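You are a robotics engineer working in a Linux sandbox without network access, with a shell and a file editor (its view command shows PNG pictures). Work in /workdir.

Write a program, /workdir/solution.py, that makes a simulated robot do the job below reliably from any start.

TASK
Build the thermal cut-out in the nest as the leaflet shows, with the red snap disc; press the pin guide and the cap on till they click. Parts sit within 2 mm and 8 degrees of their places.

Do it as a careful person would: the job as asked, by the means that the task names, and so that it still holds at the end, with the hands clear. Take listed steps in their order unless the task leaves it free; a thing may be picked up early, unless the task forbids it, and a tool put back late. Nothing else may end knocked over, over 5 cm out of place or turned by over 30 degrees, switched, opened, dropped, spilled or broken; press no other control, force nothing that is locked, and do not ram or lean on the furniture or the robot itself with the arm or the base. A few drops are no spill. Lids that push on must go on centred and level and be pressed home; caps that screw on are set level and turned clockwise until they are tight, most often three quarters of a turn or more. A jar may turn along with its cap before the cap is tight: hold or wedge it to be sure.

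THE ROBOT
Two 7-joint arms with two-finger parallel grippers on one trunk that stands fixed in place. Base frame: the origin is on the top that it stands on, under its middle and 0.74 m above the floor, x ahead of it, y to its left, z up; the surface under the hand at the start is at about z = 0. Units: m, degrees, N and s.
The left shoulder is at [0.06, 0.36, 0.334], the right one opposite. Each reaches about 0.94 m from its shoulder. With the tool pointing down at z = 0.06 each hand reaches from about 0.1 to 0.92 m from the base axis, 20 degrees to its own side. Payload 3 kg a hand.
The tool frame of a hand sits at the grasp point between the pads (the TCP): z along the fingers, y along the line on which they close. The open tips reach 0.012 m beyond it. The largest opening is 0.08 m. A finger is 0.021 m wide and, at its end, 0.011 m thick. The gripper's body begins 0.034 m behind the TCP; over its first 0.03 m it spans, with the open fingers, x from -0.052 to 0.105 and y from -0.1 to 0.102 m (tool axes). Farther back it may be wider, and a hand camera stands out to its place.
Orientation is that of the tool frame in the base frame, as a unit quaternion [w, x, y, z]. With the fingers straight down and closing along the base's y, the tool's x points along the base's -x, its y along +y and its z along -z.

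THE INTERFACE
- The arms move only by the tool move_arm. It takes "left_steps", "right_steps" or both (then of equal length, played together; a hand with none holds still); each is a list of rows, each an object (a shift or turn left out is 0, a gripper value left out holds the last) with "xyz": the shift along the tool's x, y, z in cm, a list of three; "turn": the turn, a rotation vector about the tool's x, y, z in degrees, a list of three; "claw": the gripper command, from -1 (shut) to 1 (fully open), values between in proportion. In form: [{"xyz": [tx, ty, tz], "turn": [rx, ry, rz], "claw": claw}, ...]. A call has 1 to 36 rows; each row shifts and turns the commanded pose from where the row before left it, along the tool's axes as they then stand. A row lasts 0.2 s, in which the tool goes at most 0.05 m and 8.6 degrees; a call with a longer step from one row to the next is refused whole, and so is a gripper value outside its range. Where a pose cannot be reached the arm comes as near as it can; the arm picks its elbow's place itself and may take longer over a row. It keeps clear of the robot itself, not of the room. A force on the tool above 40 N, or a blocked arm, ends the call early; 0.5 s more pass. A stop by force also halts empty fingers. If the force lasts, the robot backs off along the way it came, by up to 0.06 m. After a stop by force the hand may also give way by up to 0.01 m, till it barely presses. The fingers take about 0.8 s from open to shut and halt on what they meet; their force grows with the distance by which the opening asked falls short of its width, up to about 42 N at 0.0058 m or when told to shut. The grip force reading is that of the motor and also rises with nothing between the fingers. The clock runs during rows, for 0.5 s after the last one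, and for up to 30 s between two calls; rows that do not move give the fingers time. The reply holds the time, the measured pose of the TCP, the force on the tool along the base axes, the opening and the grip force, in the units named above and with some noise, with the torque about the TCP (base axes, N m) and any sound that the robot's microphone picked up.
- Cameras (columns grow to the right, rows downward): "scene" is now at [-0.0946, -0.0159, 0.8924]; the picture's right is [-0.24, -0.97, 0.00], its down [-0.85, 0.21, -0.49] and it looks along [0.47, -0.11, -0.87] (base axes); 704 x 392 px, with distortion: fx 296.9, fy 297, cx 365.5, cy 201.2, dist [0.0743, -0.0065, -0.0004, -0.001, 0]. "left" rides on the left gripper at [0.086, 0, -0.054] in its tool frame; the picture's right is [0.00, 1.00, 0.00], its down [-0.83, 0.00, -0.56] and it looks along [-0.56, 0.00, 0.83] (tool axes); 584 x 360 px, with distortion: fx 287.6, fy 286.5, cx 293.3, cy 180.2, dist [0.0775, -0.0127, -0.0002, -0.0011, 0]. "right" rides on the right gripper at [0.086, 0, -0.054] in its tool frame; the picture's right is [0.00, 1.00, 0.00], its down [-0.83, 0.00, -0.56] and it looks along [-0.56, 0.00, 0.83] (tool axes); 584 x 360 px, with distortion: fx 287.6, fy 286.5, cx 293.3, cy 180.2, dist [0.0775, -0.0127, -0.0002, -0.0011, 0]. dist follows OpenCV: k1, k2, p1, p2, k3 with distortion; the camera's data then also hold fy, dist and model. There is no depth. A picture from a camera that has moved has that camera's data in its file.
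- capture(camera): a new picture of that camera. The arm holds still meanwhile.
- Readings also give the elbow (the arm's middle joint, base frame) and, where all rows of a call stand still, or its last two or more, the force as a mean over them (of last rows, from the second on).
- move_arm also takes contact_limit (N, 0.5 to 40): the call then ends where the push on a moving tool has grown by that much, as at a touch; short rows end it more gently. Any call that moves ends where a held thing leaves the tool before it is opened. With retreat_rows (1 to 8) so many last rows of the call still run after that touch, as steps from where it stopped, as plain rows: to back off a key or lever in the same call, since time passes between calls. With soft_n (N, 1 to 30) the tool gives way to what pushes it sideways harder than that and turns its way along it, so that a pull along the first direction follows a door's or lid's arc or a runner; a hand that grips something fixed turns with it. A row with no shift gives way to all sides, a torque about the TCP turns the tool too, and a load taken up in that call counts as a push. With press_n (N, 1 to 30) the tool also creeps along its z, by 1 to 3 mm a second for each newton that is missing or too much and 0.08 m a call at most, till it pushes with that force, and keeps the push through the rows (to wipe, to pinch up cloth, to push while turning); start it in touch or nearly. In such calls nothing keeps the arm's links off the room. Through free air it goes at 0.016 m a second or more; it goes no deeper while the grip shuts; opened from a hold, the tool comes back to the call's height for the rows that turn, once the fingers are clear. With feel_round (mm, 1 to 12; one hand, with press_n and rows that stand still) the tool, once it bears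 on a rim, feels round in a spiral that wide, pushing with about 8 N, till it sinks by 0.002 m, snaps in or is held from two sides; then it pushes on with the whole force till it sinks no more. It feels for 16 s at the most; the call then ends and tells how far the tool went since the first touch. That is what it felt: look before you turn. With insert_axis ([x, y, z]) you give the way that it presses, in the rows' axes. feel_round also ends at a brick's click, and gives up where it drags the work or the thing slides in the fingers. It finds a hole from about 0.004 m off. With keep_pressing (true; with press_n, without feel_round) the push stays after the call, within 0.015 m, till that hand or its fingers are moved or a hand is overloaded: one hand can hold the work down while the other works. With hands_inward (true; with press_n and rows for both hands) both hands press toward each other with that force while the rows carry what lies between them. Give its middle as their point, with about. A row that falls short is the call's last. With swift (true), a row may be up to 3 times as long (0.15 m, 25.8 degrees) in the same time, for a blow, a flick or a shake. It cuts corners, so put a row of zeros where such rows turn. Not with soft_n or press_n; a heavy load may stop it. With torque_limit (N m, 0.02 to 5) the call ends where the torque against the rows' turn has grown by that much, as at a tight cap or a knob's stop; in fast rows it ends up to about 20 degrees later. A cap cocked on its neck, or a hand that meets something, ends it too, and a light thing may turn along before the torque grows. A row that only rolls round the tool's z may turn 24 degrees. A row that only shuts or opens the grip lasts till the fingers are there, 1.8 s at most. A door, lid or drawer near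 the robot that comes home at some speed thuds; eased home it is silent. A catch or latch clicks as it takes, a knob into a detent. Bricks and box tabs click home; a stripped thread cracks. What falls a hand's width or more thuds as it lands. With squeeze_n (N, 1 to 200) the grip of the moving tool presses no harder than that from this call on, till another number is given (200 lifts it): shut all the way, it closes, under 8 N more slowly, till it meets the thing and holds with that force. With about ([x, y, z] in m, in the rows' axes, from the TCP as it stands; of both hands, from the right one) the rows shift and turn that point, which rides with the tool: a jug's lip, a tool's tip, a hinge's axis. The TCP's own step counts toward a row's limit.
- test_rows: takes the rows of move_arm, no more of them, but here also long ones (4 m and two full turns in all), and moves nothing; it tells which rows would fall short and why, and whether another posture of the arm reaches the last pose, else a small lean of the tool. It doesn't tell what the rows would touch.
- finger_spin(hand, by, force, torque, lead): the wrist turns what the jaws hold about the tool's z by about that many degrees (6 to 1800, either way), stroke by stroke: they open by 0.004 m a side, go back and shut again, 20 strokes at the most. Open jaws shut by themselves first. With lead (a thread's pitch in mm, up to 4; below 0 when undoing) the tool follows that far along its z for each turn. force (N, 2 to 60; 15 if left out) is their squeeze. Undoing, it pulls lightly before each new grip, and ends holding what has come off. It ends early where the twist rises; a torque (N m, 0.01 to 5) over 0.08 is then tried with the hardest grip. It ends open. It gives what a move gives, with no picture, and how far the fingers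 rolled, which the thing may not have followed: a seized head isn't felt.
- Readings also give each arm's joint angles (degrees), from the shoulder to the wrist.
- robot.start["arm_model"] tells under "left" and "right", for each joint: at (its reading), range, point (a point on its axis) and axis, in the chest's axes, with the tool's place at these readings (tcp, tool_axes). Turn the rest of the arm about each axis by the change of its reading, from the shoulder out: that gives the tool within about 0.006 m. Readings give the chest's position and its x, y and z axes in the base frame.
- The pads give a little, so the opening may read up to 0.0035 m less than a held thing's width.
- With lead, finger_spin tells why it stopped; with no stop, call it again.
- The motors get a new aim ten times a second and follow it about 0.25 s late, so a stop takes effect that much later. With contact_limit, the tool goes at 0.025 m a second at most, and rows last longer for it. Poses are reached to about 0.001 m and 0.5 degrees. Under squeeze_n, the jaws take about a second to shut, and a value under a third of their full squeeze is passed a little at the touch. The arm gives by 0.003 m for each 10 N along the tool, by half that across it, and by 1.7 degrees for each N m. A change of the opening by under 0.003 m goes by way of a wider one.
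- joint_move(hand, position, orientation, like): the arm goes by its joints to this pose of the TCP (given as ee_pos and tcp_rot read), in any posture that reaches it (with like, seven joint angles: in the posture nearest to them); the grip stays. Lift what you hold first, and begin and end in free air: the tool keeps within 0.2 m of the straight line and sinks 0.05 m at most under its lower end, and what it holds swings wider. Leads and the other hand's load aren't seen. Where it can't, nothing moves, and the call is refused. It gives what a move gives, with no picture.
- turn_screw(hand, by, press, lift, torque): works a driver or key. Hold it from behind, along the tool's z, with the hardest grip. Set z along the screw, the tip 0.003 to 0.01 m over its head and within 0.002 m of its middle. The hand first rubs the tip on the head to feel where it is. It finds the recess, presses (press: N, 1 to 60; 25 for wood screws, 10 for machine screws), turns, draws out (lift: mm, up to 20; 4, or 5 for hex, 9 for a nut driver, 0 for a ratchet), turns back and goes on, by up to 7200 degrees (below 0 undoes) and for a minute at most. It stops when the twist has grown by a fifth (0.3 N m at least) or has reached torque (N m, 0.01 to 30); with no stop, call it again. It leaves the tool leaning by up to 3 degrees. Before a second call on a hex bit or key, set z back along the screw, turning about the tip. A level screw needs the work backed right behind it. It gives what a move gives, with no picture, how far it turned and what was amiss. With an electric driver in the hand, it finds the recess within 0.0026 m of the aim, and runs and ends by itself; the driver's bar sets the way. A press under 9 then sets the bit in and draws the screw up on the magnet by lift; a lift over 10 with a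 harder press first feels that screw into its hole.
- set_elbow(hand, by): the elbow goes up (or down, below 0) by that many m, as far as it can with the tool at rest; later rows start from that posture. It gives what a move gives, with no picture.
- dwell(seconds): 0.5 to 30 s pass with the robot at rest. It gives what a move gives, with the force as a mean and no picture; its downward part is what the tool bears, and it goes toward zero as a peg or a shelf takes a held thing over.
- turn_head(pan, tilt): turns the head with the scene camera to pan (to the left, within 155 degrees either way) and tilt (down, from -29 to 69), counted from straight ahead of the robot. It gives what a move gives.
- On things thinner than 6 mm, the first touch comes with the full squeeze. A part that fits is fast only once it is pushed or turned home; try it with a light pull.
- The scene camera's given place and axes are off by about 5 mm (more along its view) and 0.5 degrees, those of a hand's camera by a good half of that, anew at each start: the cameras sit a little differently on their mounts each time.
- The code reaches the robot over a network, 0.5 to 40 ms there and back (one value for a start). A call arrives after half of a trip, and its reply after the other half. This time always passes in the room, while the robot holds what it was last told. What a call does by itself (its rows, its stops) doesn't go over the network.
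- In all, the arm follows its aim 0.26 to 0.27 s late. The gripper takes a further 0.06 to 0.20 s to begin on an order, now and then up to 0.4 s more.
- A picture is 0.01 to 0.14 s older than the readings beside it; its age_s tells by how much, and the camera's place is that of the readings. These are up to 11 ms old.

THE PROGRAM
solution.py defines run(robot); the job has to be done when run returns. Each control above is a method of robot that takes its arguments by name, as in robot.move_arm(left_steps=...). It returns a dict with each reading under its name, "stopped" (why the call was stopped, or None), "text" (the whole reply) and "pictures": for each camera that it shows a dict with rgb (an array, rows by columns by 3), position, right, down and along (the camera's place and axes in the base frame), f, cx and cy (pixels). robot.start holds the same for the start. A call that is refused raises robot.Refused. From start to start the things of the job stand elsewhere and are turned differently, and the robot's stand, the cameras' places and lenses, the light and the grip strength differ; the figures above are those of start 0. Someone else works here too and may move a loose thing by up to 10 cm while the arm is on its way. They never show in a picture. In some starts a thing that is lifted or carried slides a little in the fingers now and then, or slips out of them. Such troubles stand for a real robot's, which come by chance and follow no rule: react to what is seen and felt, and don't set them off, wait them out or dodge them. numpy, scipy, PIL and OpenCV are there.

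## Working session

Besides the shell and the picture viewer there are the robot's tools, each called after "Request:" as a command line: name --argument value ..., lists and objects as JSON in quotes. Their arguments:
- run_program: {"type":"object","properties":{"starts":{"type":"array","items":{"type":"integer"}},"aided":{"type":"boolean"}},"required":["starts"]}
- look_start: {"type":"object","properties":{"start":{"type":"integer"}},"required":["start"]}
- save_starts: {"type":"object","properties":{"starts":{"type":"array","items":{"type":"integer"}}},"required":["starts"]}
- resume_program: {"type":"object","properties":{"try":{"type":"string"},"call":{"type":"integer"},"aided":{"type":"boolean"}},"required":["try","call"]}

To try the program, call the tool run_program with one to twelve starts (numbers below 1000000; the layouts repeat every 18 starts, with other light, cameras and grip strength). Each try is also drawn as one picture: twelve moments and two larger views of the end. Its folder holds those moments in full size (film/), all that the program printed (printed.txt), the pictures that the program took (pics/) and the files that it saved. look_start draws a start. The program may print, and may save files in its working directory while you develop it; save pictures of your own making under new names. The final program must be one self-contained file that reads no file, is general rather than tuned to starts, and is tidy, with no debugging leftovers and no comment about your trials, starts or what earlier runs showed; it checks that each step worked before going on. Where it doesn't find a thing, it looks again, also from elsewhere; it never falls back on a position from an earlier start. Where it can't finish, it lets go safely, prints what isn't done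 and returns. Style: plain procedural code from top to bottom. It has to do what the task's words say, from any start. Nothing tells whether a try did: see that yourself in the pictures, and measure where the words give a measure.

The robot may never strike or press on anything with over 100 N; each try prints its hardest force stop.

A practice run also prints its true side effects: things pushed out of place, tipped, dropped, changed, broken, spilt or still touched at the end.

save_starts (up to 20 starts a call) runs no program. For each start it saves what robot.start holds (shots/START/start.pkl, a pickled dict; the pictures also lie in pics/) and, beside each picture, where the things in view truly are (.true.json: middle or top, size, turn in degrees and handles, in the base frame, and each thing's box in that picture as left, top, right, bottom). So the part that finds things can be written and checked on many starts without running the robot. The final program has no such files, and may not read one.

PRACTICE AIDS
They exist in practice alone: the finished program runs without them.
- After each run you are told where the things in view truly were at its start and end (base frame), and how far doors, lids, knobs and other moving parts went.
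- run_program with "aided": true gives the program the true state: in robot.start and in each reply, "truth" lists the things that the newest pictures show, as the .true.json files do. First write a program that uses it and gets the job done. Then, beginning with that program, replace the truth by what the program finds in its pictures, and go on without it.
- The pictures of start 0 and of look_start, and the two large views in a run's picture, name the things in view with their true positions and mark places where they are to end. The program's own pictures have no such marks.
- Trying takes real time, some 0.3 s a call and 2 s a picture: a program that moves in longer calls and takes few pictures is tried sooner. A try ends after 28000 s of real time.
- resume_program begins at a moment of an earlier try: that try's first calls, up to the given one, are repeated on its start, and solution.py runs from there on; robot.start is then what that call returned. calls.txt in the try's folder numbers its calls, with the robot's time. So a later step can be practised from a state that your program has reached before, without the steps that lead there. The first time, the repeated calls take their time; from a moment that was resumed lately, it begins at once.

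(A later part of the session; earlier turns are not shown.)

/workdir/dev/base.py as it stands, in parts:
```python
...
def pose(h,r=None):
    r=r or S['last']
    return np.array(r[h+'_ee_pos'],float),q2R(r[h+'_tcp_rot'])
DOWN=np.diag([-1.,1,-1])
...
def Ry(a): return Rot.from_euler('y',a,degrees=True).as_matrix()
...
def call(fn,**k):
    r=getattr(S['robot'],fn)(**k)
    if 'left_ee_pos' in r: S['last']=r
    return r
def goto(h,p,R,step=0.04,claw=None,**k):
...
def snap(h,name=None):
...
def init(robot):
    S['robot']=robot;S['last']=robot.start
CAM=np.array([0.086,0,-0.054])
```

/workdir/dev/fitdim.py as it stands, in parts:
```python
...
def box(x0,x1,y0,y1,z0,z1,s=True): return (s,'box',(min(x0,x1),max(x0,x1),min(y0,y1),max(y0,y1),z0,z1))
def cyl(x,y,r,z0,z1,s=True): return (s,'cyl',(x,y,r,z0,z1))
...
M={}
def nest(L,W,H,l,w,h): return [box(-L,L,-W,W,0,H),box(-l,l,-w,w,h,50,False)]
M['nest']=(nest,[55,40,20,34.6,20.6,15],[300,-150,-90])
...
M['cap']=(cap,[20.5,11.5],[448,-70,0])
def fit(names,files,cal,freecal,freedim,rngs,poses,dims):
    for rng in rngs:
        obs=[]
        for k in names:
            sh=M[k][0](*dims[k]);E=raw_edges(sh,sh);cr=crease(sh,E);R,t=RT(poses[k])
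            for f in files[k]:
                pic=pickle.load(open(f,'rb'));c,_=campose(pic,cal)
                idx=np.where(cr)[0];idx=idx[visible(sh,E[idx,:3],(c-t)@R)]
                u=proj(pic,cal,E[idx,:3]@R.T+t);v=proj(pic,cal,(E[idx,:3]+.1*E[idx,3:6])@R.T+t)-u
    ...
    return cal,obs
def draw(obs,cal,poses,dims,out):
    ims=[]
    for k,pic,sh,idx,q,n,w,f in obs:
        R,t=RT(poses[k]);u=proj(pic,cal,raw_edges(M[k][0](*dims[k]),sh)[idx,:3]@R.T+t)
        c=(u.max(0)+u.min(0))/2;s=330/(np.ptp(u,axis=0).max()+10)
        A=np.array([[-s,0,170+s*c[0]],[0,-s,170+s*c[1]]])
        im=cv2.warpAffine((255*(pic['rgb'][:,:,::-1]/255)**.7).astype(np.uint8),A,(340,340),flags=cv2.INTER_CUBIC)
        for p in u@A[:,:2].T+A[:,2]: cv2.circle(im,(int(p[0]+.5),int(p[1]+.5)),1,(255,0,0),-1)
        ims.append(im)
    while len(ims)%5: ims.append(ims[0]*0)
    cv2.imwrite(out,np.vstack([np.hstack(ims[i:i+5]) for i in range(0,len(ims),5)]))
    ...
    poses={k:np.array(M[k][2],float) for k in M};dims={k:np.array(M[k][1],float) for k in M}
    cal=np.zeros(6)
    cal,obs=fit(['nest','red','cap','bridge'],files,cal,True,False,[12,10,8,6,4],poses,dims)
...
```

View /workdir/m1.png

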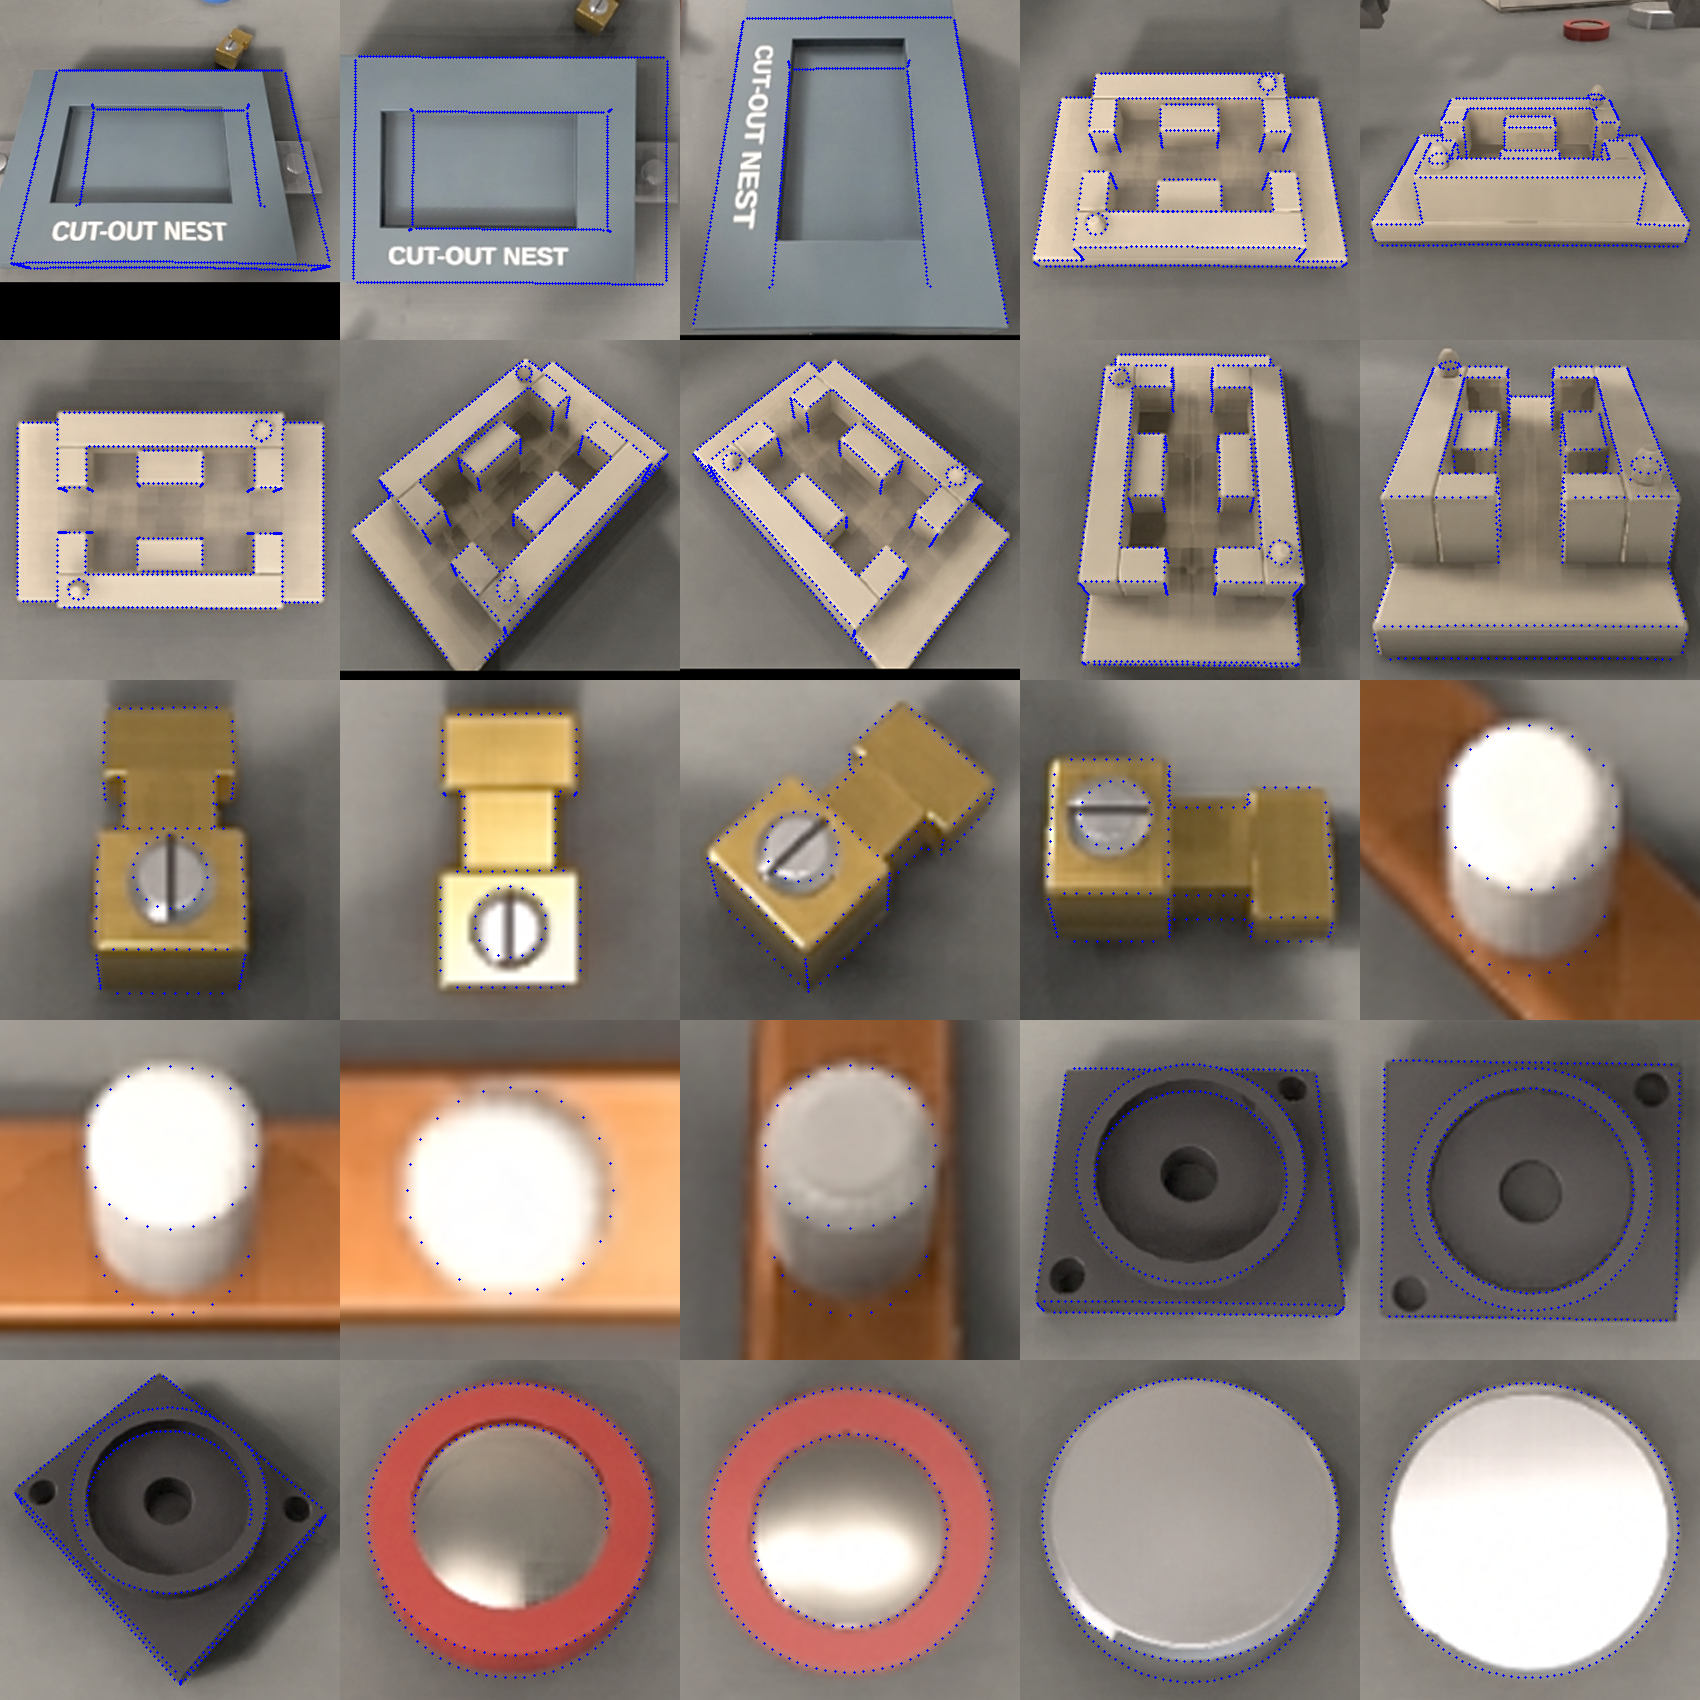

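```bash
cd /workdir; python3 - <<'E'
s=open('dev/fitdim.py').read()
a=s.index("def nest(");b=s.index("def fit(")
s=s[:a]+'''def nest(L,W,H,l,w,h): return [box(-L,L,-W,W,0,H),box(-l,l,-w,w,h,H,False)]
M['nest']=(nest,[55,40,21,35,21,15],[300,-139.5,-90])
def body(L,W,h,l,wi,H,px,py,gx,gy,gH,gy2,qx,qy,qr):
    return [box(-L,L,-W,W,0,h)]+[b for s in(-1,1) for b in [box(-l,l,s*wi,s*W,h,H),box(-gx,gx,s*gy,s*gy2,h,gH),box(px,l,s*py,s*wi,h,H),box(-px,-l,s*py,s*wi,h,H),cyl(s*qx,s*qy,qr,H,H+2)]]
M['body']=(body,[34,20,6,23,13,18,17,4.7,6.8,5.8,16,12.5,18.3,16,2],[279.3,79,-107.2])
def term(L,W,H,a,b,w,h,r,sx,sH): return [box(a,L,-W,W,0,H),box(b,a,-w,w,0,h),box(-L,b,-W,W,0,h),cyl(sx,0,r,H,sH)]
M['term']=(term,[12,6,12,2,-5,4,6,3.4,7,14],[366.8,-186.5,148])
def bridge(L,W,h,r,H): return [box(-L,L,-W,W,0,h),cyl(0,0,r,h,H)]
M['bridge']=(bridge,[16,5,2.6,4,13],[221.6,-82.3,-82])
def guide(L,W,h,R,r,H,f,c,qx,qy,q): return [box(-L,L,-W,W,0,h),cyl(0,0,R,h,H),cyl(0,0,r,f,H,False),cyl(0,0,c,0,f,False),cyl(qx,qy,q,0,h,False),cyl(-qx,-qy,q,0,h,False)]
M['guide']=(guide,[23,20,8,18.3,15.7,12.7,7.99,4.8,18.5,16,2.7],[431.2,-341.8,83.5])
def red(R,H,r): return [cyl(0,0,R,0,H),cyl(0,0,r,H-1.5,H,False)]
M['red']=(red,[15,8,10.2],[429.5,-5.6,0])
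def cap(R,H): return [cyl(0,0,R,0,H)]
M['cap']=(cap,[20.3,12],[447.4,-69.8,0])
'''+s[b:]
a=s.index("    cal=np.zeros(6)");b=s.index("    draw(obs")
s=s[:a]+'''    cal=np.array([-.3,-3.2,-.4,.18,.24,.05])
    cal,obs=fit(['nest'],files,cal,False,False,[6,4,3],poses,dims)
    cal,obs=fit(list(M),files,cal,True,True,[3,3,2,2,2],poses,dims)
    obs=[o for o in obs if o[0] in('nest','bridge','guide')]
'''+s[b:]
open('dev/fitdim.py','w').write(s)
E
python3 dev/fitdim.py
```

```text
   nest_0_a.pkl 890 med 0.49;   nest_0_top.pkl 820 med 0.55;   nest_90_a.pkl 694 med 0.48;
cal [-0.3   -3.2   -0.401  0.18   0.239  0.05 ]
nest [ 299.809 -140.012  -90.16 ] {'L': 55.0, 'W': 40.0, 'H': 21.0, 'l': 35.0, 'w': 21.0, 'h': 15.0}
   nest_0_a.pkl 886 med 0.18;   nest_0_top.pkl 812 med 0.22;   nest_90_a.pkl 708 med 0.19;   body_-17_a.pkl 703 med 0.31;   body_-17_side.pkl 624 med 0.34;   body_-17_top.pkl 704 med 0.30;   body_118_a.pkl 722 med 0.23;   body_28_a.pkl 721 med 0.23;   body_73_a.pkl 768 med 0.41;   body_73_side.pkl 650 med 0.47;   term_-32_a.pkl 139 med 0.23;   term_-32_top.pkl 99 med 0.41;   term_13_a.pkl 174 med 0.19;   term_58_a.pkl 177 med 0.32;   bridge_53_a.pkl 145 med 0.31;   bridge_8_a.pkl 135 med 0.18;   bridge_8_top.pkl 100 med 0.32;   bridge_98_a.pkl 121 med 0.24;   guide_-6_a.pkl 606 med 0.15;   guide_-6_top.pkl 580 med 0.27;   guide_39_a.pkl 651 med 0.20;   red_0_a.pkl 233 med 0.18;   red_0_top.pkl 224 med 0.17;   cap_0_a.pkl 171 med 0.18;   cap_0_top.pkl 128 med 0.06;
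cal [-0.221 -3.117 -0.829  0.193  0.17   0.103]
nest [ 299.744 -140.024  -90.124] {'L': 54.9, 'W': 39.93, 'H': 21.03, 'l': 34.79, 'w': 20.85, 'h': 16.84}
body [ 279.333   78.998 -107.288] {'L': 33.92, 'W': 19.93, 'h': 6.3, 'l': 22.88, 'wi': 13.12, 'H': 18.4, 'px': 17.13, 'py': 4.65, 'gx': 6.81, 'gy': 5.86, 'gH': 16.07, 'gy2': 12.6, 'qx': 18.52, 'qy': 16.09, 'qr': 1.85}
term [ 366.831 -186.512  148.138] {'L': 11.85, 'W': 5.85, 'H': 12.56, 'a': 2.04, 'b': -5.05, 'w': 3.96, 'h': 6.42, 'r': 3.39, 'sx': 6.86, 'sH': 14.41}
bridge [221.729 -82.304 -82.176] {'L': 15.85, 'W': 4.86, 'h': 3.2, 'r': 3.92, 'H': 12.73}
guide [ 431.237 -341.806   83.324] {'L': 22.87, 'W': 19.93, 'h': 8.5, 'R': 18.3, 'r': 15.41, 'H': 13.03, 'f': 8.5, 'c': 4.86, 'qx': 18.55, 'qy': 16.26, 'q': 2.57}
red [429.621  -5.65    1.875] {'R': 14.98, 'H': 8.48, 'r': 10.41}
cap [447.515 -69.901  -0.047] {'R': 20.35, 'H': 12.14}
```

View /workdir/m1.png

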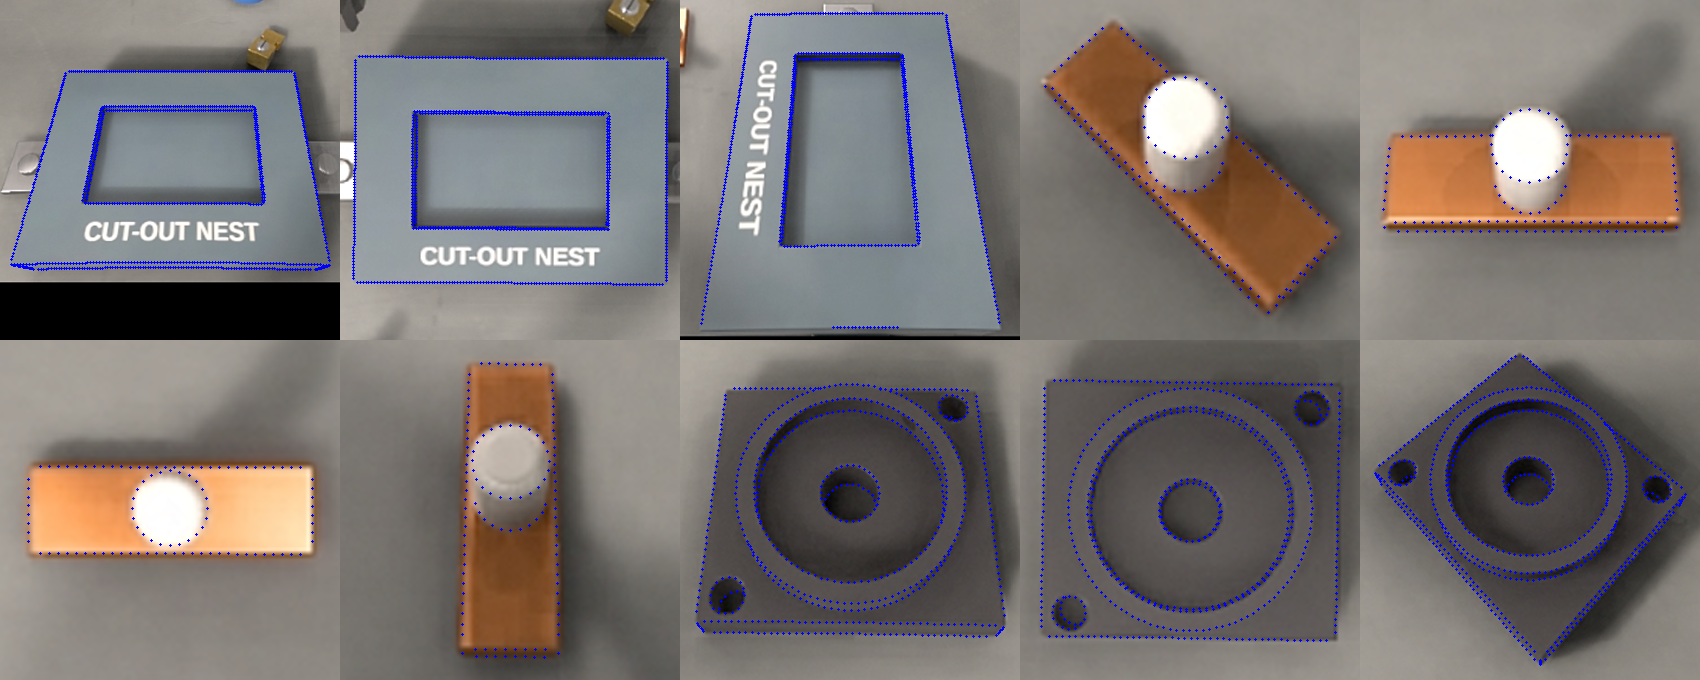

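```bash
cd /workdir; cat > dev/e4.py <<'E'
def run(robot):
    init(robot)
    for h,s in (('right',-1),('left',1)):
        p,R=pose(h)
        goto(h,[p[0],p[1],max(p[2],0.33)],R,claw=-1)
    for h,s in (('right',-1),('left',1)):
        for i,(c,t) in enumerate((([0.34,s*0.17,0.38],25),([0.19,s*0.16,0.38],34))):
            R=Ry(t)@DOWN
            goto(h,np.array(c)-R@CAM,R); call('dwell',seconds=0.5)
            snap(h,f'sv_{h}{i}')
        goto(h,[0.36,s*0.42,0.33],DOWN)
E
cat dev/base.py dev/e4.py > solution.py
```

```text
(no output)
```

Request:
run_program --starts '[18,19,20,21,22,23]' --aided true

```text
start 18: the program ran to its end; ended at 18 s after 16 calls; force stops 0; side effects: none; picture: runs/006_start18/film.png
truly, at the start (base frame, m): ceramic body middle [0.28, 0.079, 0.012], turned -107.0 degrees; terminal block middle [0.184, -0.17, 0.007], turned -118.0 degrees; contact bridge middle [0.222, -0.082, 0.007], turned -82.0 degrees; red snap disc middle [0.43, -0.005, 0.004], turned 122.0 degrees; pin guide middle [0.431, -0.342, 0.006], turned 84.0 degrees; sensing cap middle [0.448, -0.07, 0.006], turned 169.0 degrees; leaflet middle [0.622, -0.176, 0.133], turned -88.0 degrees; blue snap disc middle [0.42, -0.18, 0.004], turned 90.0 degrees; thumb nut middle [0.44, 0.26, 0.008], turned 90.0 degrees; thumb nut middle [0.38, 0.26, 0.008], turned 90.0 degrees; brass spacer middle [0.44, 0.33, 0.006], turned -90.0 degrees
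truly, at the end (base frame, m): ceramic body middle [0.28, 0.079, 0.012], turned -107.0 degrees; terminal block middle [0.367, -0.186, 0.007], turned 148.0 degrees; terminal block middle [0.184, -0.17, 0.007], turned -118.0 degrees; contact bridge middle [0.222, -0.082, 0.007], turned -82.0 degrees; red snap disc middle [0.43, -0.005, 0.004], turned 122.0 degrees; pin guide middle [0.431, -0.342, 0.006], turned 84.0 degrees; sensing cap middle [0.448, -0.07, 0.006], turned 169.0 degrees; dial thermometer middle [0.308, 0.32, 0.041], turned -90.0 degrees; cartridge heater middle [0.308, 0.382, 0.03], turned -90.0 degrees; ceramic stand-off middle [0.38, 0.395, 0.01], turned -90.0 degrees; sample switch middle [0.252, 0.386, 0.022], turned -90.0 degrees; ceramic stand-off middle [0.44, 0.395, 0.01], turned -90.0 degrees; sample switch middle [0.252, 0.342, 0.022], turned -90.0 degrees; brass spacer middle [0.38, 0.33, 0.006], turned -90.0 degrees; finger guard middle [0.44, 0.57, 0.036], turned -90.0 degrees; cartridge heater middle [0.308, 0.258, 0.03], turned -90.0 degrees
goto right [ 0.4893 -0.3051  0.33  ] err mm [-1.9  0.4  1.6] deg [ 0.     -0.1146  0.1146] stop None t 1.3 q [3.8, -20.2, 3.4, 140.1, 1.3, 59.9, 6.2]
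goto left [0.6301 0.1131 0.3345] err mm [ 0.   0.  -0.1] deg [0. 0. 0.] stop None t 2.9 q [19.4, 12.6, 4.4, 101.7, -1.1, 65.7, 24.1]
goto right [ 0.3951 -0.17    0.2947] err mm [-1.4211 -1.1     1.5858] deg [-0.0496 -0.1785 -0.2237] stop None t 4.4 q [12.0, -12.5, 12.0, 135.4, 12.3, 80.2, 18.8]
goto right [ 0.2311 -0.16    0.2871] err mm [ 3.3992  2.3    -4.1414] deg [-0.1096  0.0791  0.0335] stop None t 7.0 q [19.1, -30.5, 15.4, 153.9, 24.2, 87.3, 22.4]
goto right [ 0.36 -0.42  0.33] err mm [-0.7 -4.5  0.3] deg [0.     0.3438 0.4584] stop None t 10.3 q [-2.2, -45.7, -9.1, 158.6, -7.2, 67.1, -6.1]
goto left [0.3951 0.17   0.2947] err mm [-3.0211 -2.5     3.8858] deg [ 0.1119 -0.0419 -0.0248] stop None t 12.2 q [19.2, -12.3, 5.6, 135.1, 11.3, 80.4, 20.1]
goto left [0.2311 0.16   0.2871] err mm [ 2.0992  2.1    -0.3414] deg [-0.1096 -0.1736  0.0335] stop None t 14.8 q [24.9, -31.3, 9.4, 154.5, 22.0, 86.8, 24.4]
goto left [0.36 0.42 0.33] err mm [-0.1  1.4  0.2] deg [-0.3438  0.2292 -0.2292] stop None t 17.9 q [3.7, -46.5, -14.0, 158.5, -10.6, 67.7, -2.1]

start 19: the program ran to its end; ended at 17 s after 16 calls; force stops 0; side effects: none; picture: runs/006_start19/film.png
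truly, at the start (base frame, m): ceramic body middle [0.163, 0.058, 0.012], turned 32.0 degrees; terminal block middle [0.19, -0.29, 0.007], turned 15.0 degrees; terminal block middle [0.354, -0.091, 0.007], turned 28.0 degrees; contact bridge middle [0.035, -0.132, 0.007], turned 171.0 degrees; red snap disc middle [0.262, 0.148, 0.004], turned -115.0 degrees; pin guide middle [0.352, 0.097, 0.006], turned 46.0 degrees; sensing cap middle [0.268, -0.107, 0.006], turned -77.0 degrees; leaflet middle [0.549, 0.001, 0.133], turned -94.0 degrees; blue snap disc middle [0.37, -0.03, 0.004], turned 90.0 degrees; thumb nut middle [0.39, 0.41, 0.008], turned 90.0 degrees
truly, at the end (base frame, m): ceramic body middle [0.163, 0.058, 0.012], turned 32.0 degrees; terminal block middle [0.19, -0.29, 0.007], turned 15.0 degrees; terminal block middle [0.354, -0.091, 0.007], turned 28.0 degrees; contact bridge middle [0.035, -0.132, 0.007], turned 171.0 degrees; red snap disc middle [0.262, 0.148, 0.004], turned -115.0 degrees; pin guide middle [0.352, 0.097, 0.006], turned 46.0 degrees; sensing cap middle [0.268, -0.107, 0.006], turned -77.0 degrees; dial thermometer middle [0.258, 0.47, 0.041], turned -90.0 degrees; cartridge heater middle [0.258, 0.408, 0.03], turned -90.0 degrees; thumb nut middle [0.33, 0.41, 0.008], turned 90.0 degrees; thumb nut middle [0.39, 0.41, 0.008], turned 90.0 degrees; brass spacer middle [0.33, 0.48, 0.006], turned -90.0 degrees; brass spacer middle [0.39, 0.48, 0.006], turned -90.0 degrees; cartridge heater middle [0.258, 0.532, 0.03], turned -90.0 degrees; ceramic stand-off middle [0.33, 0.545, 0.01], turned -90.0 degrees; ceramic stand-off middle [0.39, 0.545, 0.01], turned -90.0 degrees
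goto right [ 0.4948 -0.1998  0.33  ] err mm [-1.  -0.3  1.4] deg [ 0.     -0.2292  0.1146] stop None t 1.0 q [14.7, -14.6, 5.3, 134.8, 1.5, 59.6, 18.9]
goto left [0.5646 0.205  0.3378] err mm [0. 0. 0.] deg [0. 0. 0.] stop None t 2.3 q [12.3, -3.5, 4.7, 121.9, 0.3, 61.7, 16.8]
goto right [ 0.3951 -0.17    0.2947] err mm [ 0.6789 -0.2    -0.8142] deg [-0.0248  0.07   -0.1119] stop None t 3.7 q [17.8, -11.6, 6.4, 135.1, 11.4, 79.8, 19.6]
goto right [ 0.2311 -0.16    0.2871] err mm [ 0.1992  0.6    -2.6414] deg [ 0.2192 -0.3929 -0.067 ] stop None t 6.3 q [24.2, -31.4, 10.7, 154.8, 22.7, 86.5, 24.2]
goto right [ 0.36 -0.42  0.33] err mm [-0.4  2.4  4. ] deg [0.     0.3438 0.    ] stop None t 9.5 q [2.2, -46.4, -11.8, 158.1, -9.3, 68.2, -2.5]
goto left [0.3951 0.17   0.2947] err mm [-1.8211 -1.6     0.0858] deg [ 0.2238 -0.0419 -0.0496] stop None t 11.0 q [16.5, -12.0, 8.1, 135.2, 11.5, 79.9, 19.7]
goto left [0.2311 0.16   0.2871] err mm [2.6992 0.4    0.8586] deg [ 0.1095 -0.064  -0.0335] stop None t 13.7 q [22.7, -31.2, 11.7, 154.0, 22.7, 87.4, 23.8]
goto left [0.36 0.42 0.33] err mm [-1.8 -0.3 -4.4] deg [-0.4584  0.2292  0.    ] stop None t 16.9 q [0.8, -46.3, -11.5, 159.4, -8.6, 66.8, -3.7]

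start 20: the program ran to its end; ended at 17 s after 16 calls; force stops 0; side effects: none; picture: runs/006_start20/film.png
truly, at the start (base frame, m): ceramic body middle [0.164, 0.045, 0.012], turned 0.0 degrees; terminal block middle [0.348, -0.129, 0.007], turned 21.0 degrees; terminal block middle [0.419, -0.055, 0.007], turned -55.0 degrees; contact bridge middle [0.455, -0.112, 0.007], turned -20.0 degrees; red snap disc middle [0.346, 0.174, 0.004], turned 21.0 degrees; pin guide middle [0.178, 0.127, 0.006], turned -85.0 degrees; sensing cap middle [0.415, -0.167, 0.006], turned -8.0 degrees; leaflet middle [0.62, 0.094, 0.133], turned -91.0 degrees; blue snap disc middle [0.42, 0.02, 0.004], turned 90.0 degrees; thumb nut middle [0.44, 0.46, 0.008], turned 90.0 degrees; thumb nut middle [0.38, 0.46, 0.008], turned 90.0 degrees; brass spacer middle [0.44, 0.53, 0.006], turned -90.0 degrees; cartridge heater middle [0.308, 0.458, 0.03], turned -90.0 degrees
truly, at the end (base frame, m): ceramic body middle [0.164, 0.045, 0.012], turned 0.0 degrees; terminal block middle [0.348, -0.129, 0.007], turned 21.0 degrees; terminal block middle [0.419, -0.055, 0.007], turned -55.0 degrees; contact bridge middle [0.455, -0.112, 0.007], turned -20.0 degrees; red snap disc middle [0.346, 0.174, 0.004], turned 21.0 degrees; pin guide middle [0.178, 0.127, 0.006], turned -85.0 degrees; sensing cap middle [0.415, -0.167, 0.006], turned -8.0 degrees; dial thermometer middle [0.308, 0.52, 0.041], turned -90.0 degrees; cartridge heater middle [0.308, 0.458, 0.03], turned -90.0 degrees; thumb nut middle [0.38, 0.46, 0.008], turned 90.0 degrees; sample switch middle [0.252, 0.454, 0.022], turned -90.0 degrees; thumb nut middle [0.44, 0.46, 0.008], turned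 90.0 degrees; sample switch middle [0.252, 0.498, 0.022], turned -90.0 degrees; brass spacer middle [0.38, 0.53, 0.006], turned -90.0 degrees; cartridge heater middle [0.308, 0.582, 0.03], turned -90.0 degrees; sample switch middle [0.252, 0.542, 0.022], turned -90.0 degrees
goto right [ 0.4718 -0.2169  0.33  ] err mm [-0.2  0.1 -0.9] deg [ 0.     -0.1146  0.    ] stop None t 1.3 q [8.6, -19.4, 10.0, 139.6, 3.8, 59.5, 16.1]
goto left [0.5898 0.2759 0.33  ] err mm [0.2 0.  0.5] deg [0. 0. 0.] stop None t 2.6 q [6.0, -1.7, 2.9, 120.9, 0.1, 60.8, 8.9]
goto right [ 0.3951 -0.17    0.2947] err mm [-0.3211  0.8     0.1858] deg [-0.1119  0.07    0.0248] stop None t 3.9 q [12.3, -11.9, 11.9, 135.0, 12.2, 80.3, 18.9]
goto right [ 0.2311 -0.16    0.2871] err mm [-1.0008 -0.5     0.2586] deg [-0.2863 -0.0305 -0.1522] stop None t 6.5 q [19.4, -32.1, 15.2, 154.3, 24.1, 88.3, 22.9]
goto right [ 0.36 -0.42  0.33] err mm [ 2.6 -0.1 -0.1] deg [0.4584 0.     0.1146] stop None t 9.6 q [-1.6, -45.3, -9.1, 158.5, -6.6, 66.6, -5.5]
goto left [0.3951 0.17   0.2947] err mm [-2.2211 -1.1    -1.3142] deg [ 0.0248 -0.0419  0.1119] stop None t 11.3 q [13.9, -12.0, 10.5, 135.5, 12.2, 79.8, 19.2]
goto left [0.2311 0.16   0.2871] err mm [0.2992 3.2    1.0586] deg [ 0.3287 -0.1736 -0.1005] stop None t 13.9 q [20.5, -32.1, 13.7, 154.4, 23.2, 88.2, 23.0]
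goto left [0.36 0.42 0.33] err mm [ 0.  -1.5 -0.3] deg [-0.3438  0.     -0.2292] stop None t 17.1 q [-0.6, -46.0, -9.8, 158.8, -7.2, 67.0, -4.8]

start 21: the program ran to its end; ended at 17 s after 16 calls; force stops 0; side effects: none; picture: runs/006_start21/film.png
truly, at the start (base frame, m): ceramic body middle [0.273, 0.215, 0.012], turned 73.0 degrees; terminal block middle [0.259, -0.253, 0.007], turned 21.0 degrees; terminal block middle [0.356, -0.186, 0.007], turned -3.0 degrees; contact bridge middle [0.139, 0.024, 0.007], turned 7.0 degrees; red snap disc middle [0.204, 0.058, 0.004], turned -144.0 degrees; pin guide middle [0.241, -0.028, 0.006], turned 133.0 degrees; sensing cap middle [0.376, -0.073, 0.006], turned 37.0 degrees; leaflet middle [0.589, 0.025, 0.133], turned -91.0 degrees; blue snap disc middle [0.42, 0.02, 0.004], turned 90.0 degrees; thumb nut middle [0.44, 0.46, 0.008], turned 90.0 degrees; thumb nut middle [0.38, 0.46, 0.008], turned 90.0 degrees; cartridge heater middle [0.308, 0.458, 0.03], turned -90.0 degrees; dial thermometer middle [0.308, 0.52, 0.041], turned -90.0 degrees; brass spacer middle [0.44, 0.53, 0.006], turned -90.0 degrees; brass spacer middle [0.38, 0.53, 0.006], turned -90.0 degrees; sample switch middle [0.252, 0.454, 0.022], turned -90.0 degrees
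truly, at the end (base frame, m): ceramic body middle [0.273, 0.215, 0.012], turned 73.0 degrees; terminal block middle [0.259, -0.253, 0.007], turned 21.0 degrees; terminal block middle [0.356, -0.186, 0.007], turned -3.0 degrees; contact bridge middle [0.139, 0.024, 0.007], turned 7.0 degrees; red snap disc middle [0.204, 0.058, 0.004], turned -144.0 degrees; pin guide middle [0.241, -0.028, 0.006], turned 133.0 degrees; sensing cap middle [0.376, -0.073, 0.006], turned 37.0 degrees; dial thermometer middle [0.308, 0.52, 0.041], turned -90.0 degrees; cartridge heater middle [0.308, 0.458, 0.03], turned -90.0 degrees; thumb nut middle [0.38, 0.46, 0.008], turned 90.0 degrees; sample switch middle [0.252, 0.454, 0.022], turned -90.0 degrees; thumb nut middle [0.44, 0.46, 0.008], turned 90.0 degrees; sample switch middle [0.252, 0.498, 0.022], turned -90.0 degrees; brass spacer middle [0.38, 0.53, 0.006], turned -90.0 degrees; cartridge heater middle [0.308, 0.582, 0.03], turned -90.0 degrees; sample switch middle [0.252, 0.542, 0.022], turned -90.0 degrees
goto right [ 0.4634 -0.1441  0.33  ] err mm [-0.2 -0.4  0.3] deg [ 0.1146 -0.2292  0.    ] stop None t 1.2 q [22.7, -15.4, 5.2, 135.8, 1.6, 59.4, 26.9]
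goto left [0.4771 0.2913 0.3491] err mm [0. 0. 0.] deg [0. 0. 0.] stop None t 2.8 q [5.9, -22.5, 3.2, 139.6, 1.4, 62.9, 8.2]
goto right [ 0.3951 -0.17    0.2947] err mm [-0.2211  0.4     1.0858] deg [0.     0.1819 0.    ] stop None t 4.1 q [22.8, -11.6, 1.7, 134.9, 10.6, 80.1, 20.4]
goto right [ 0.2311 -0.16    0.2871] err mm [ 1.3992  0.7    -1.3414] deg [ 0.1856 -0.5357 -0.1765] stop None t 6.7 q [28.3, -31.1, 6.7, 154.8, 21.3, 85.7, 26.0]
goto right [ 0.36 -0.42  0.33] err mm [-2.7 -1.   0.9] deg [0.2292 0.3438 0.1146] stop None t 9.9 q [6.2, -47.4, -16.2, 158.5, -12.6, 68.6, -0.3]
goto left [0.3951 0.17   0.2947] err mm [-0.7211  0.8     0.1858] deg [ 0.0496 -0.0419  0.2238] stop None t 11.4 q [13.2, -12.1, 10.9, 135.3, 12.1, 80.1, 18.9]
goto left [0.2311 0.16   0.2871] err mm [-0.9008  0.4    -0.5414] deg [-0.0335 -0.1736 -0.1096] stop None t 14.1 q [20.3, -32.1, 14.3, 154.6, 23.9, 87.8, 22.8]
goto left [0.36 0.42 0.33] err mm [ 1.7 -0.3 -1.3] deg [-0.3438  0.3438  0.    ] stop None t 17.3 q [-1.0, -45.2, -9.6, 158.5, -7.0, 66.9, -4.9]

start 22: the program ran to its end; ended at 17 s after 16 calls; force stops 0; side effects: none; picture: runs/006_start22/film.png
truly, at the start (base frame, m): ceramic body middle [0.182, 0.261, 0.012], turned -23.0 degrees; terminal block middle [0.43, 0.05, 0.007], turned 126.0 degrees; terminal block middle [0.231, -0.231, 0.007], turned -28.0 degrees; contact bridge middle [0.164, -0.192, 0.007], turned 74.0 degrees; red snap disc middle [0.227, -0.17, 0.004], turned -132.0 degrees; pin guide middle [0.155, -0.078, 0.006], turned 148.0 degrees; sensing cap middle [0.366, -0.122, 0.006], turned -152.0 degrees; leaflet middle [0.572, -0.008, 0.133], turned -93.0 degrees; thumb nut middle [0.39, 0.41, 0.008], turned 90.0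 degrees; blue snap disc middle [0.37, -0.03, 0.004], turned 90.0 degrees; thumb nut middle [0.33, 0.41, 0.008], turned 90.0 degrees
truly, at the end (base frame, m): ceramic body middle [0.182, 0.261, 0.012], turned -23.0 degrees; terminal block middle [0.43, 0.05, 0.007], turned 126.0 degrees; terminal block middle [0.231, -0.231, 0.007], turned -28.0 degrees; contact bridge middle [0.164, -0.192, 0.007], turned 74.0 degrees; red snap disc middle [0.227, -0.17, 0.004], turned -132.0 degrees; pin guide middle [0.155, -0.078, 0.006], turned 148.0 degrees; sensing cap middle [0.366, -0.122, 0.006], turned -152.0 degrees; dial thermometer middle [0.258, 0.47, 0.041], turned -90.0 degrees; cartridge heater middle [0.258, 0.408, 0.03], turned -90.0 degrees; thumb nut middle [0.33, 0.41, 0.008], turned 90.0 degrees; thumb nut middle [0.39, 0.41, 0.008], turned 90.0 degrees; brass spacer middle [0.33, 0.48, 0.006], turned -90.0 degrees; brass spacer middle [0.39, 0.48, 0.006], turned -90.0 degrees; cartridge heater middle [0.258, 0.532, 0.03], turned -90.0 degrees; ceramic stand-off middle [0.33, 0.545, 0.01], turned -90.0 degrees; ceramic stand-off middle [0.39, 0.545, 0.01], turned -90.0 degrees
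goto right [ 0.47   -0.3393  0.33  ] err mm [-1.   0.7  1. ] deg [ 0.     -0.2292  0.    ] stop None t 1.0 q [1.3, -24.1, 1.6, 143.7, 0.8, 60.2, 2.4]
goto left [0.5982 0.1797 0.33  ] err mm [-0.2 -0.7 -0.4] deg [ 0.0002 -0.2292 -0.    ] stop None t 2.4 q [14.2, 3.4, 4.5, 114.7, -0.3, 61.6, 18.9]
goto right [ 0.3951 -0.17    0.2947] err mm [-1.5211 -0.6     0.7858] deg [-0.2238  0.07    0.0496] stop None t 4.1 q [11.1, -12.3, 13.0, 135.2, 12.4, 80.4, 18.6]
goto right [ 0.2311 -0.16    0.2871] err mm [-0.1008  0.6    -0.4414] deg [ 0.0761 -0.1736 -0.143 ] stop None t 6.7 q [18.5, -32.1, 16.0, 154.3, 24.6, 88.2, 22.2]
goto right [ 0.36 -0.42  0.33] err mm [ 2.1 -2.4 -1.2] deg [0.1146 0.2292 0.1146] stop None t 9.9 q [-2.7, -45.1, -8.3, 158.5, -6.3, 66.5, -6.1]
goto left [0.3951 0.17   0.2947] err mm [-1.1211  1.9     0.1858] deg [ 0.0871  0.07   -0.1367] stop None t 11.6 q [17.0, -12.1, 7.1, 135.4, 11.3, 80.0, 19.3]
goto left [0.2311 0.16   0.2871] err mm [0.6992 0.9    0.5586] deg [ 0.0335 -0.2832  0.1096] stop None t 14.2 q [23.4, -31.7, 11.2, 154.5, 22.8, 87.3, 24.2]
goto left [0.36 0.42 0.33] err mm [-1.5 -1.7 -1.5] deg [-0.4584  0.3438 -0.2292] stop None t 17.3 q [1.6, -46.2, -11.8, 158.9, -8.7, 67.5, -3.4]

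start 23: the program ran to its end; ended at 18 s after 16 calls; force stops 0; side effects: none; picture: runs/006_start23/film.png
truly, at the start (base frame, m): ceramic body middle [0.284, 0.243, 0.012], turned 154.0 degrees; terminal block middle [0.317, -0.059, 0.007], turned 34.0 degrees; terminal block middle [0.383, -0.166, 0.007], turned 153.0 degrees; contact bridge middle [0.267, 0.125, 0.007], turned -108.0 degrees; red snap disc middle [0.181, 0.059, 0.004], turned -180.0 degrees; pin guide middle [0.104, -0.054, 0.006], turned 17.0 degrees; sensing cap middle [0.268, -0.131, 0.006], turned -44.0 degrees; leaflet middle [0.555, 0.083, 0.133], turned -87.0 degrees; thumb nut middle [0.39, 0.41, 0.008], turned 90.0 degrees; thumb nut middle [0.33, 0.41, 0.008], turned 90.0 degrees; brass spacer middle [0.39, 0.48, 0.006], turned -90.0 degrees; dial thermometer middle [0.258, 0.47, 0.041], turned -90.0 degrees; cartridge heater middle [0.258, 0.408, 0.03], turned -90.0 degrees; brass spacer middle [0.33, 0.48, 0.006], turned -90.0 degrees; ceramic stand-off middle [0.39, 0.545, 0.01], turned -90.0 degrees
truly, at the end (base frame, m): ceramic body middle [0.284, 0.243, 0.012], turned 154.0 degrees; terminal block middle [0.317, -0.059, 0.007], turned 34.0 degrees; terminal block middle [0.383, -0.166, 0.007], turned 153.0 degrees; contact bridge middle [0.267, 0.125, 0.007], turned -108.0 degrees; red snap disc middle [0.181, 0.059, 0.004], turned -180.0 degrees; pin guide middle [0.104, -0.054, 0.006], turned 17.0 degrees; sensing cap middle [0.268, -0.131, 0.006], turned -44.0 degrees; dial thermometer middle [0.258, 0.47, 0.041], turned -90.0 degrees; cartridge heater middle [0.258, 0.408, 0.03], turned -90.0 degrees; thumb nut middle [0.39,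 0.41, 0.008], turned 90.0 degrees; thumb nut middle [0.33, 0.41, 0.008], turned 90.0 degrees; brass spacer middle [0.39, 0.48, 0.006], turned -90.0 degrees; brass spacer middle [0.33, 0.48, 0.006], turned -90.0 degrees; cartridge heater middle [0.258, 0.532, 0.03], turned -90.0 degrees; ceramic stand-off middle [0.39, 0.545, 0.01], turned -90.0 degrees; ceramic stand-off middle [0.33, 0.545, 0.01], turned -90.0 degrees
goto right [ 0.6352 -0.2823  0.33  ] err mm [-0.5 -0.3  0.2] deg [0. 0. 0.] stop None t 1.4 q [4.5, 5.6, 3.3, 111.8, -0.4, 62.6, 7.9]
goto left [0.5499 0.3001 0.3405] err mm [ 0.   0.  -0.1] deg [0. 0. 0.] stop None t 2.7 q [4.9, -9.6, 2.0, 128.2, 0.4, 61.3, 6.7]
goto right [ 0.3951 -0.17    0.2947] err mm [-3.0211  0.7    -4.1142] deg [-0.2237 -0.2903  0.0496] stop None t 4.6 q [13.1, -12.2, 11.4, 136.0, 12.1, 79.2, 19.0]
goto right [ 0.2311 -0.16    0.2871] err mm [1.3992 0.3    2.4586] deg [ 0.0761 -0.1736 -0.143 ] stop None t 7.2 q [19.9, -31.9, 14.4, 153.9, 23.9, 88.2, 22.9]
goto right [ 0.36 -0.42  0.33] err mm [0.6 0.9 2.3] deg [0.3438 0.3438 0.2292] stop None t 10.4 q [-1.0, -45.7, -9.4, 158.3, -6.9, 67.5, -5.2]
goto left [0.3951 0.17   0.2947] err mm [ 1.1789 -1.5     0.1858] deg [0.1367 0.07   0.0871] stop None t 12.3 q [13.5, -11.5, 10.7, 134.7, 12.1, 80.2, 19.1]
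goto left [0.2311 0.16   0.2871] err mm [-1.7008 -1.8    -0.6414] deg [ 0.1095 -0.064  -0.0335] stop None t 14.9 q [20.7, -31.8, 14.3, 154.4, 24.0, 87.8, 23.2]
goto left [0.36 0.42 0.33] err mm [0.5 0.8 0.2] deg [-0.2292  0.1146  0.1146] stop None t 18.2 q [-0.9, -45.8, -9.7, 158.6, -7.4, 67.0, -4.7]
```

```bash
cd /workdir; cat >> dev/base.py <<'E'
def print(*a):
    open('log.txt','a').write(' '.join(str(x) for x in a)+'\n')
E
cat dev/base.py dev/e4.py > solution.py
```

```text
(no output)
```

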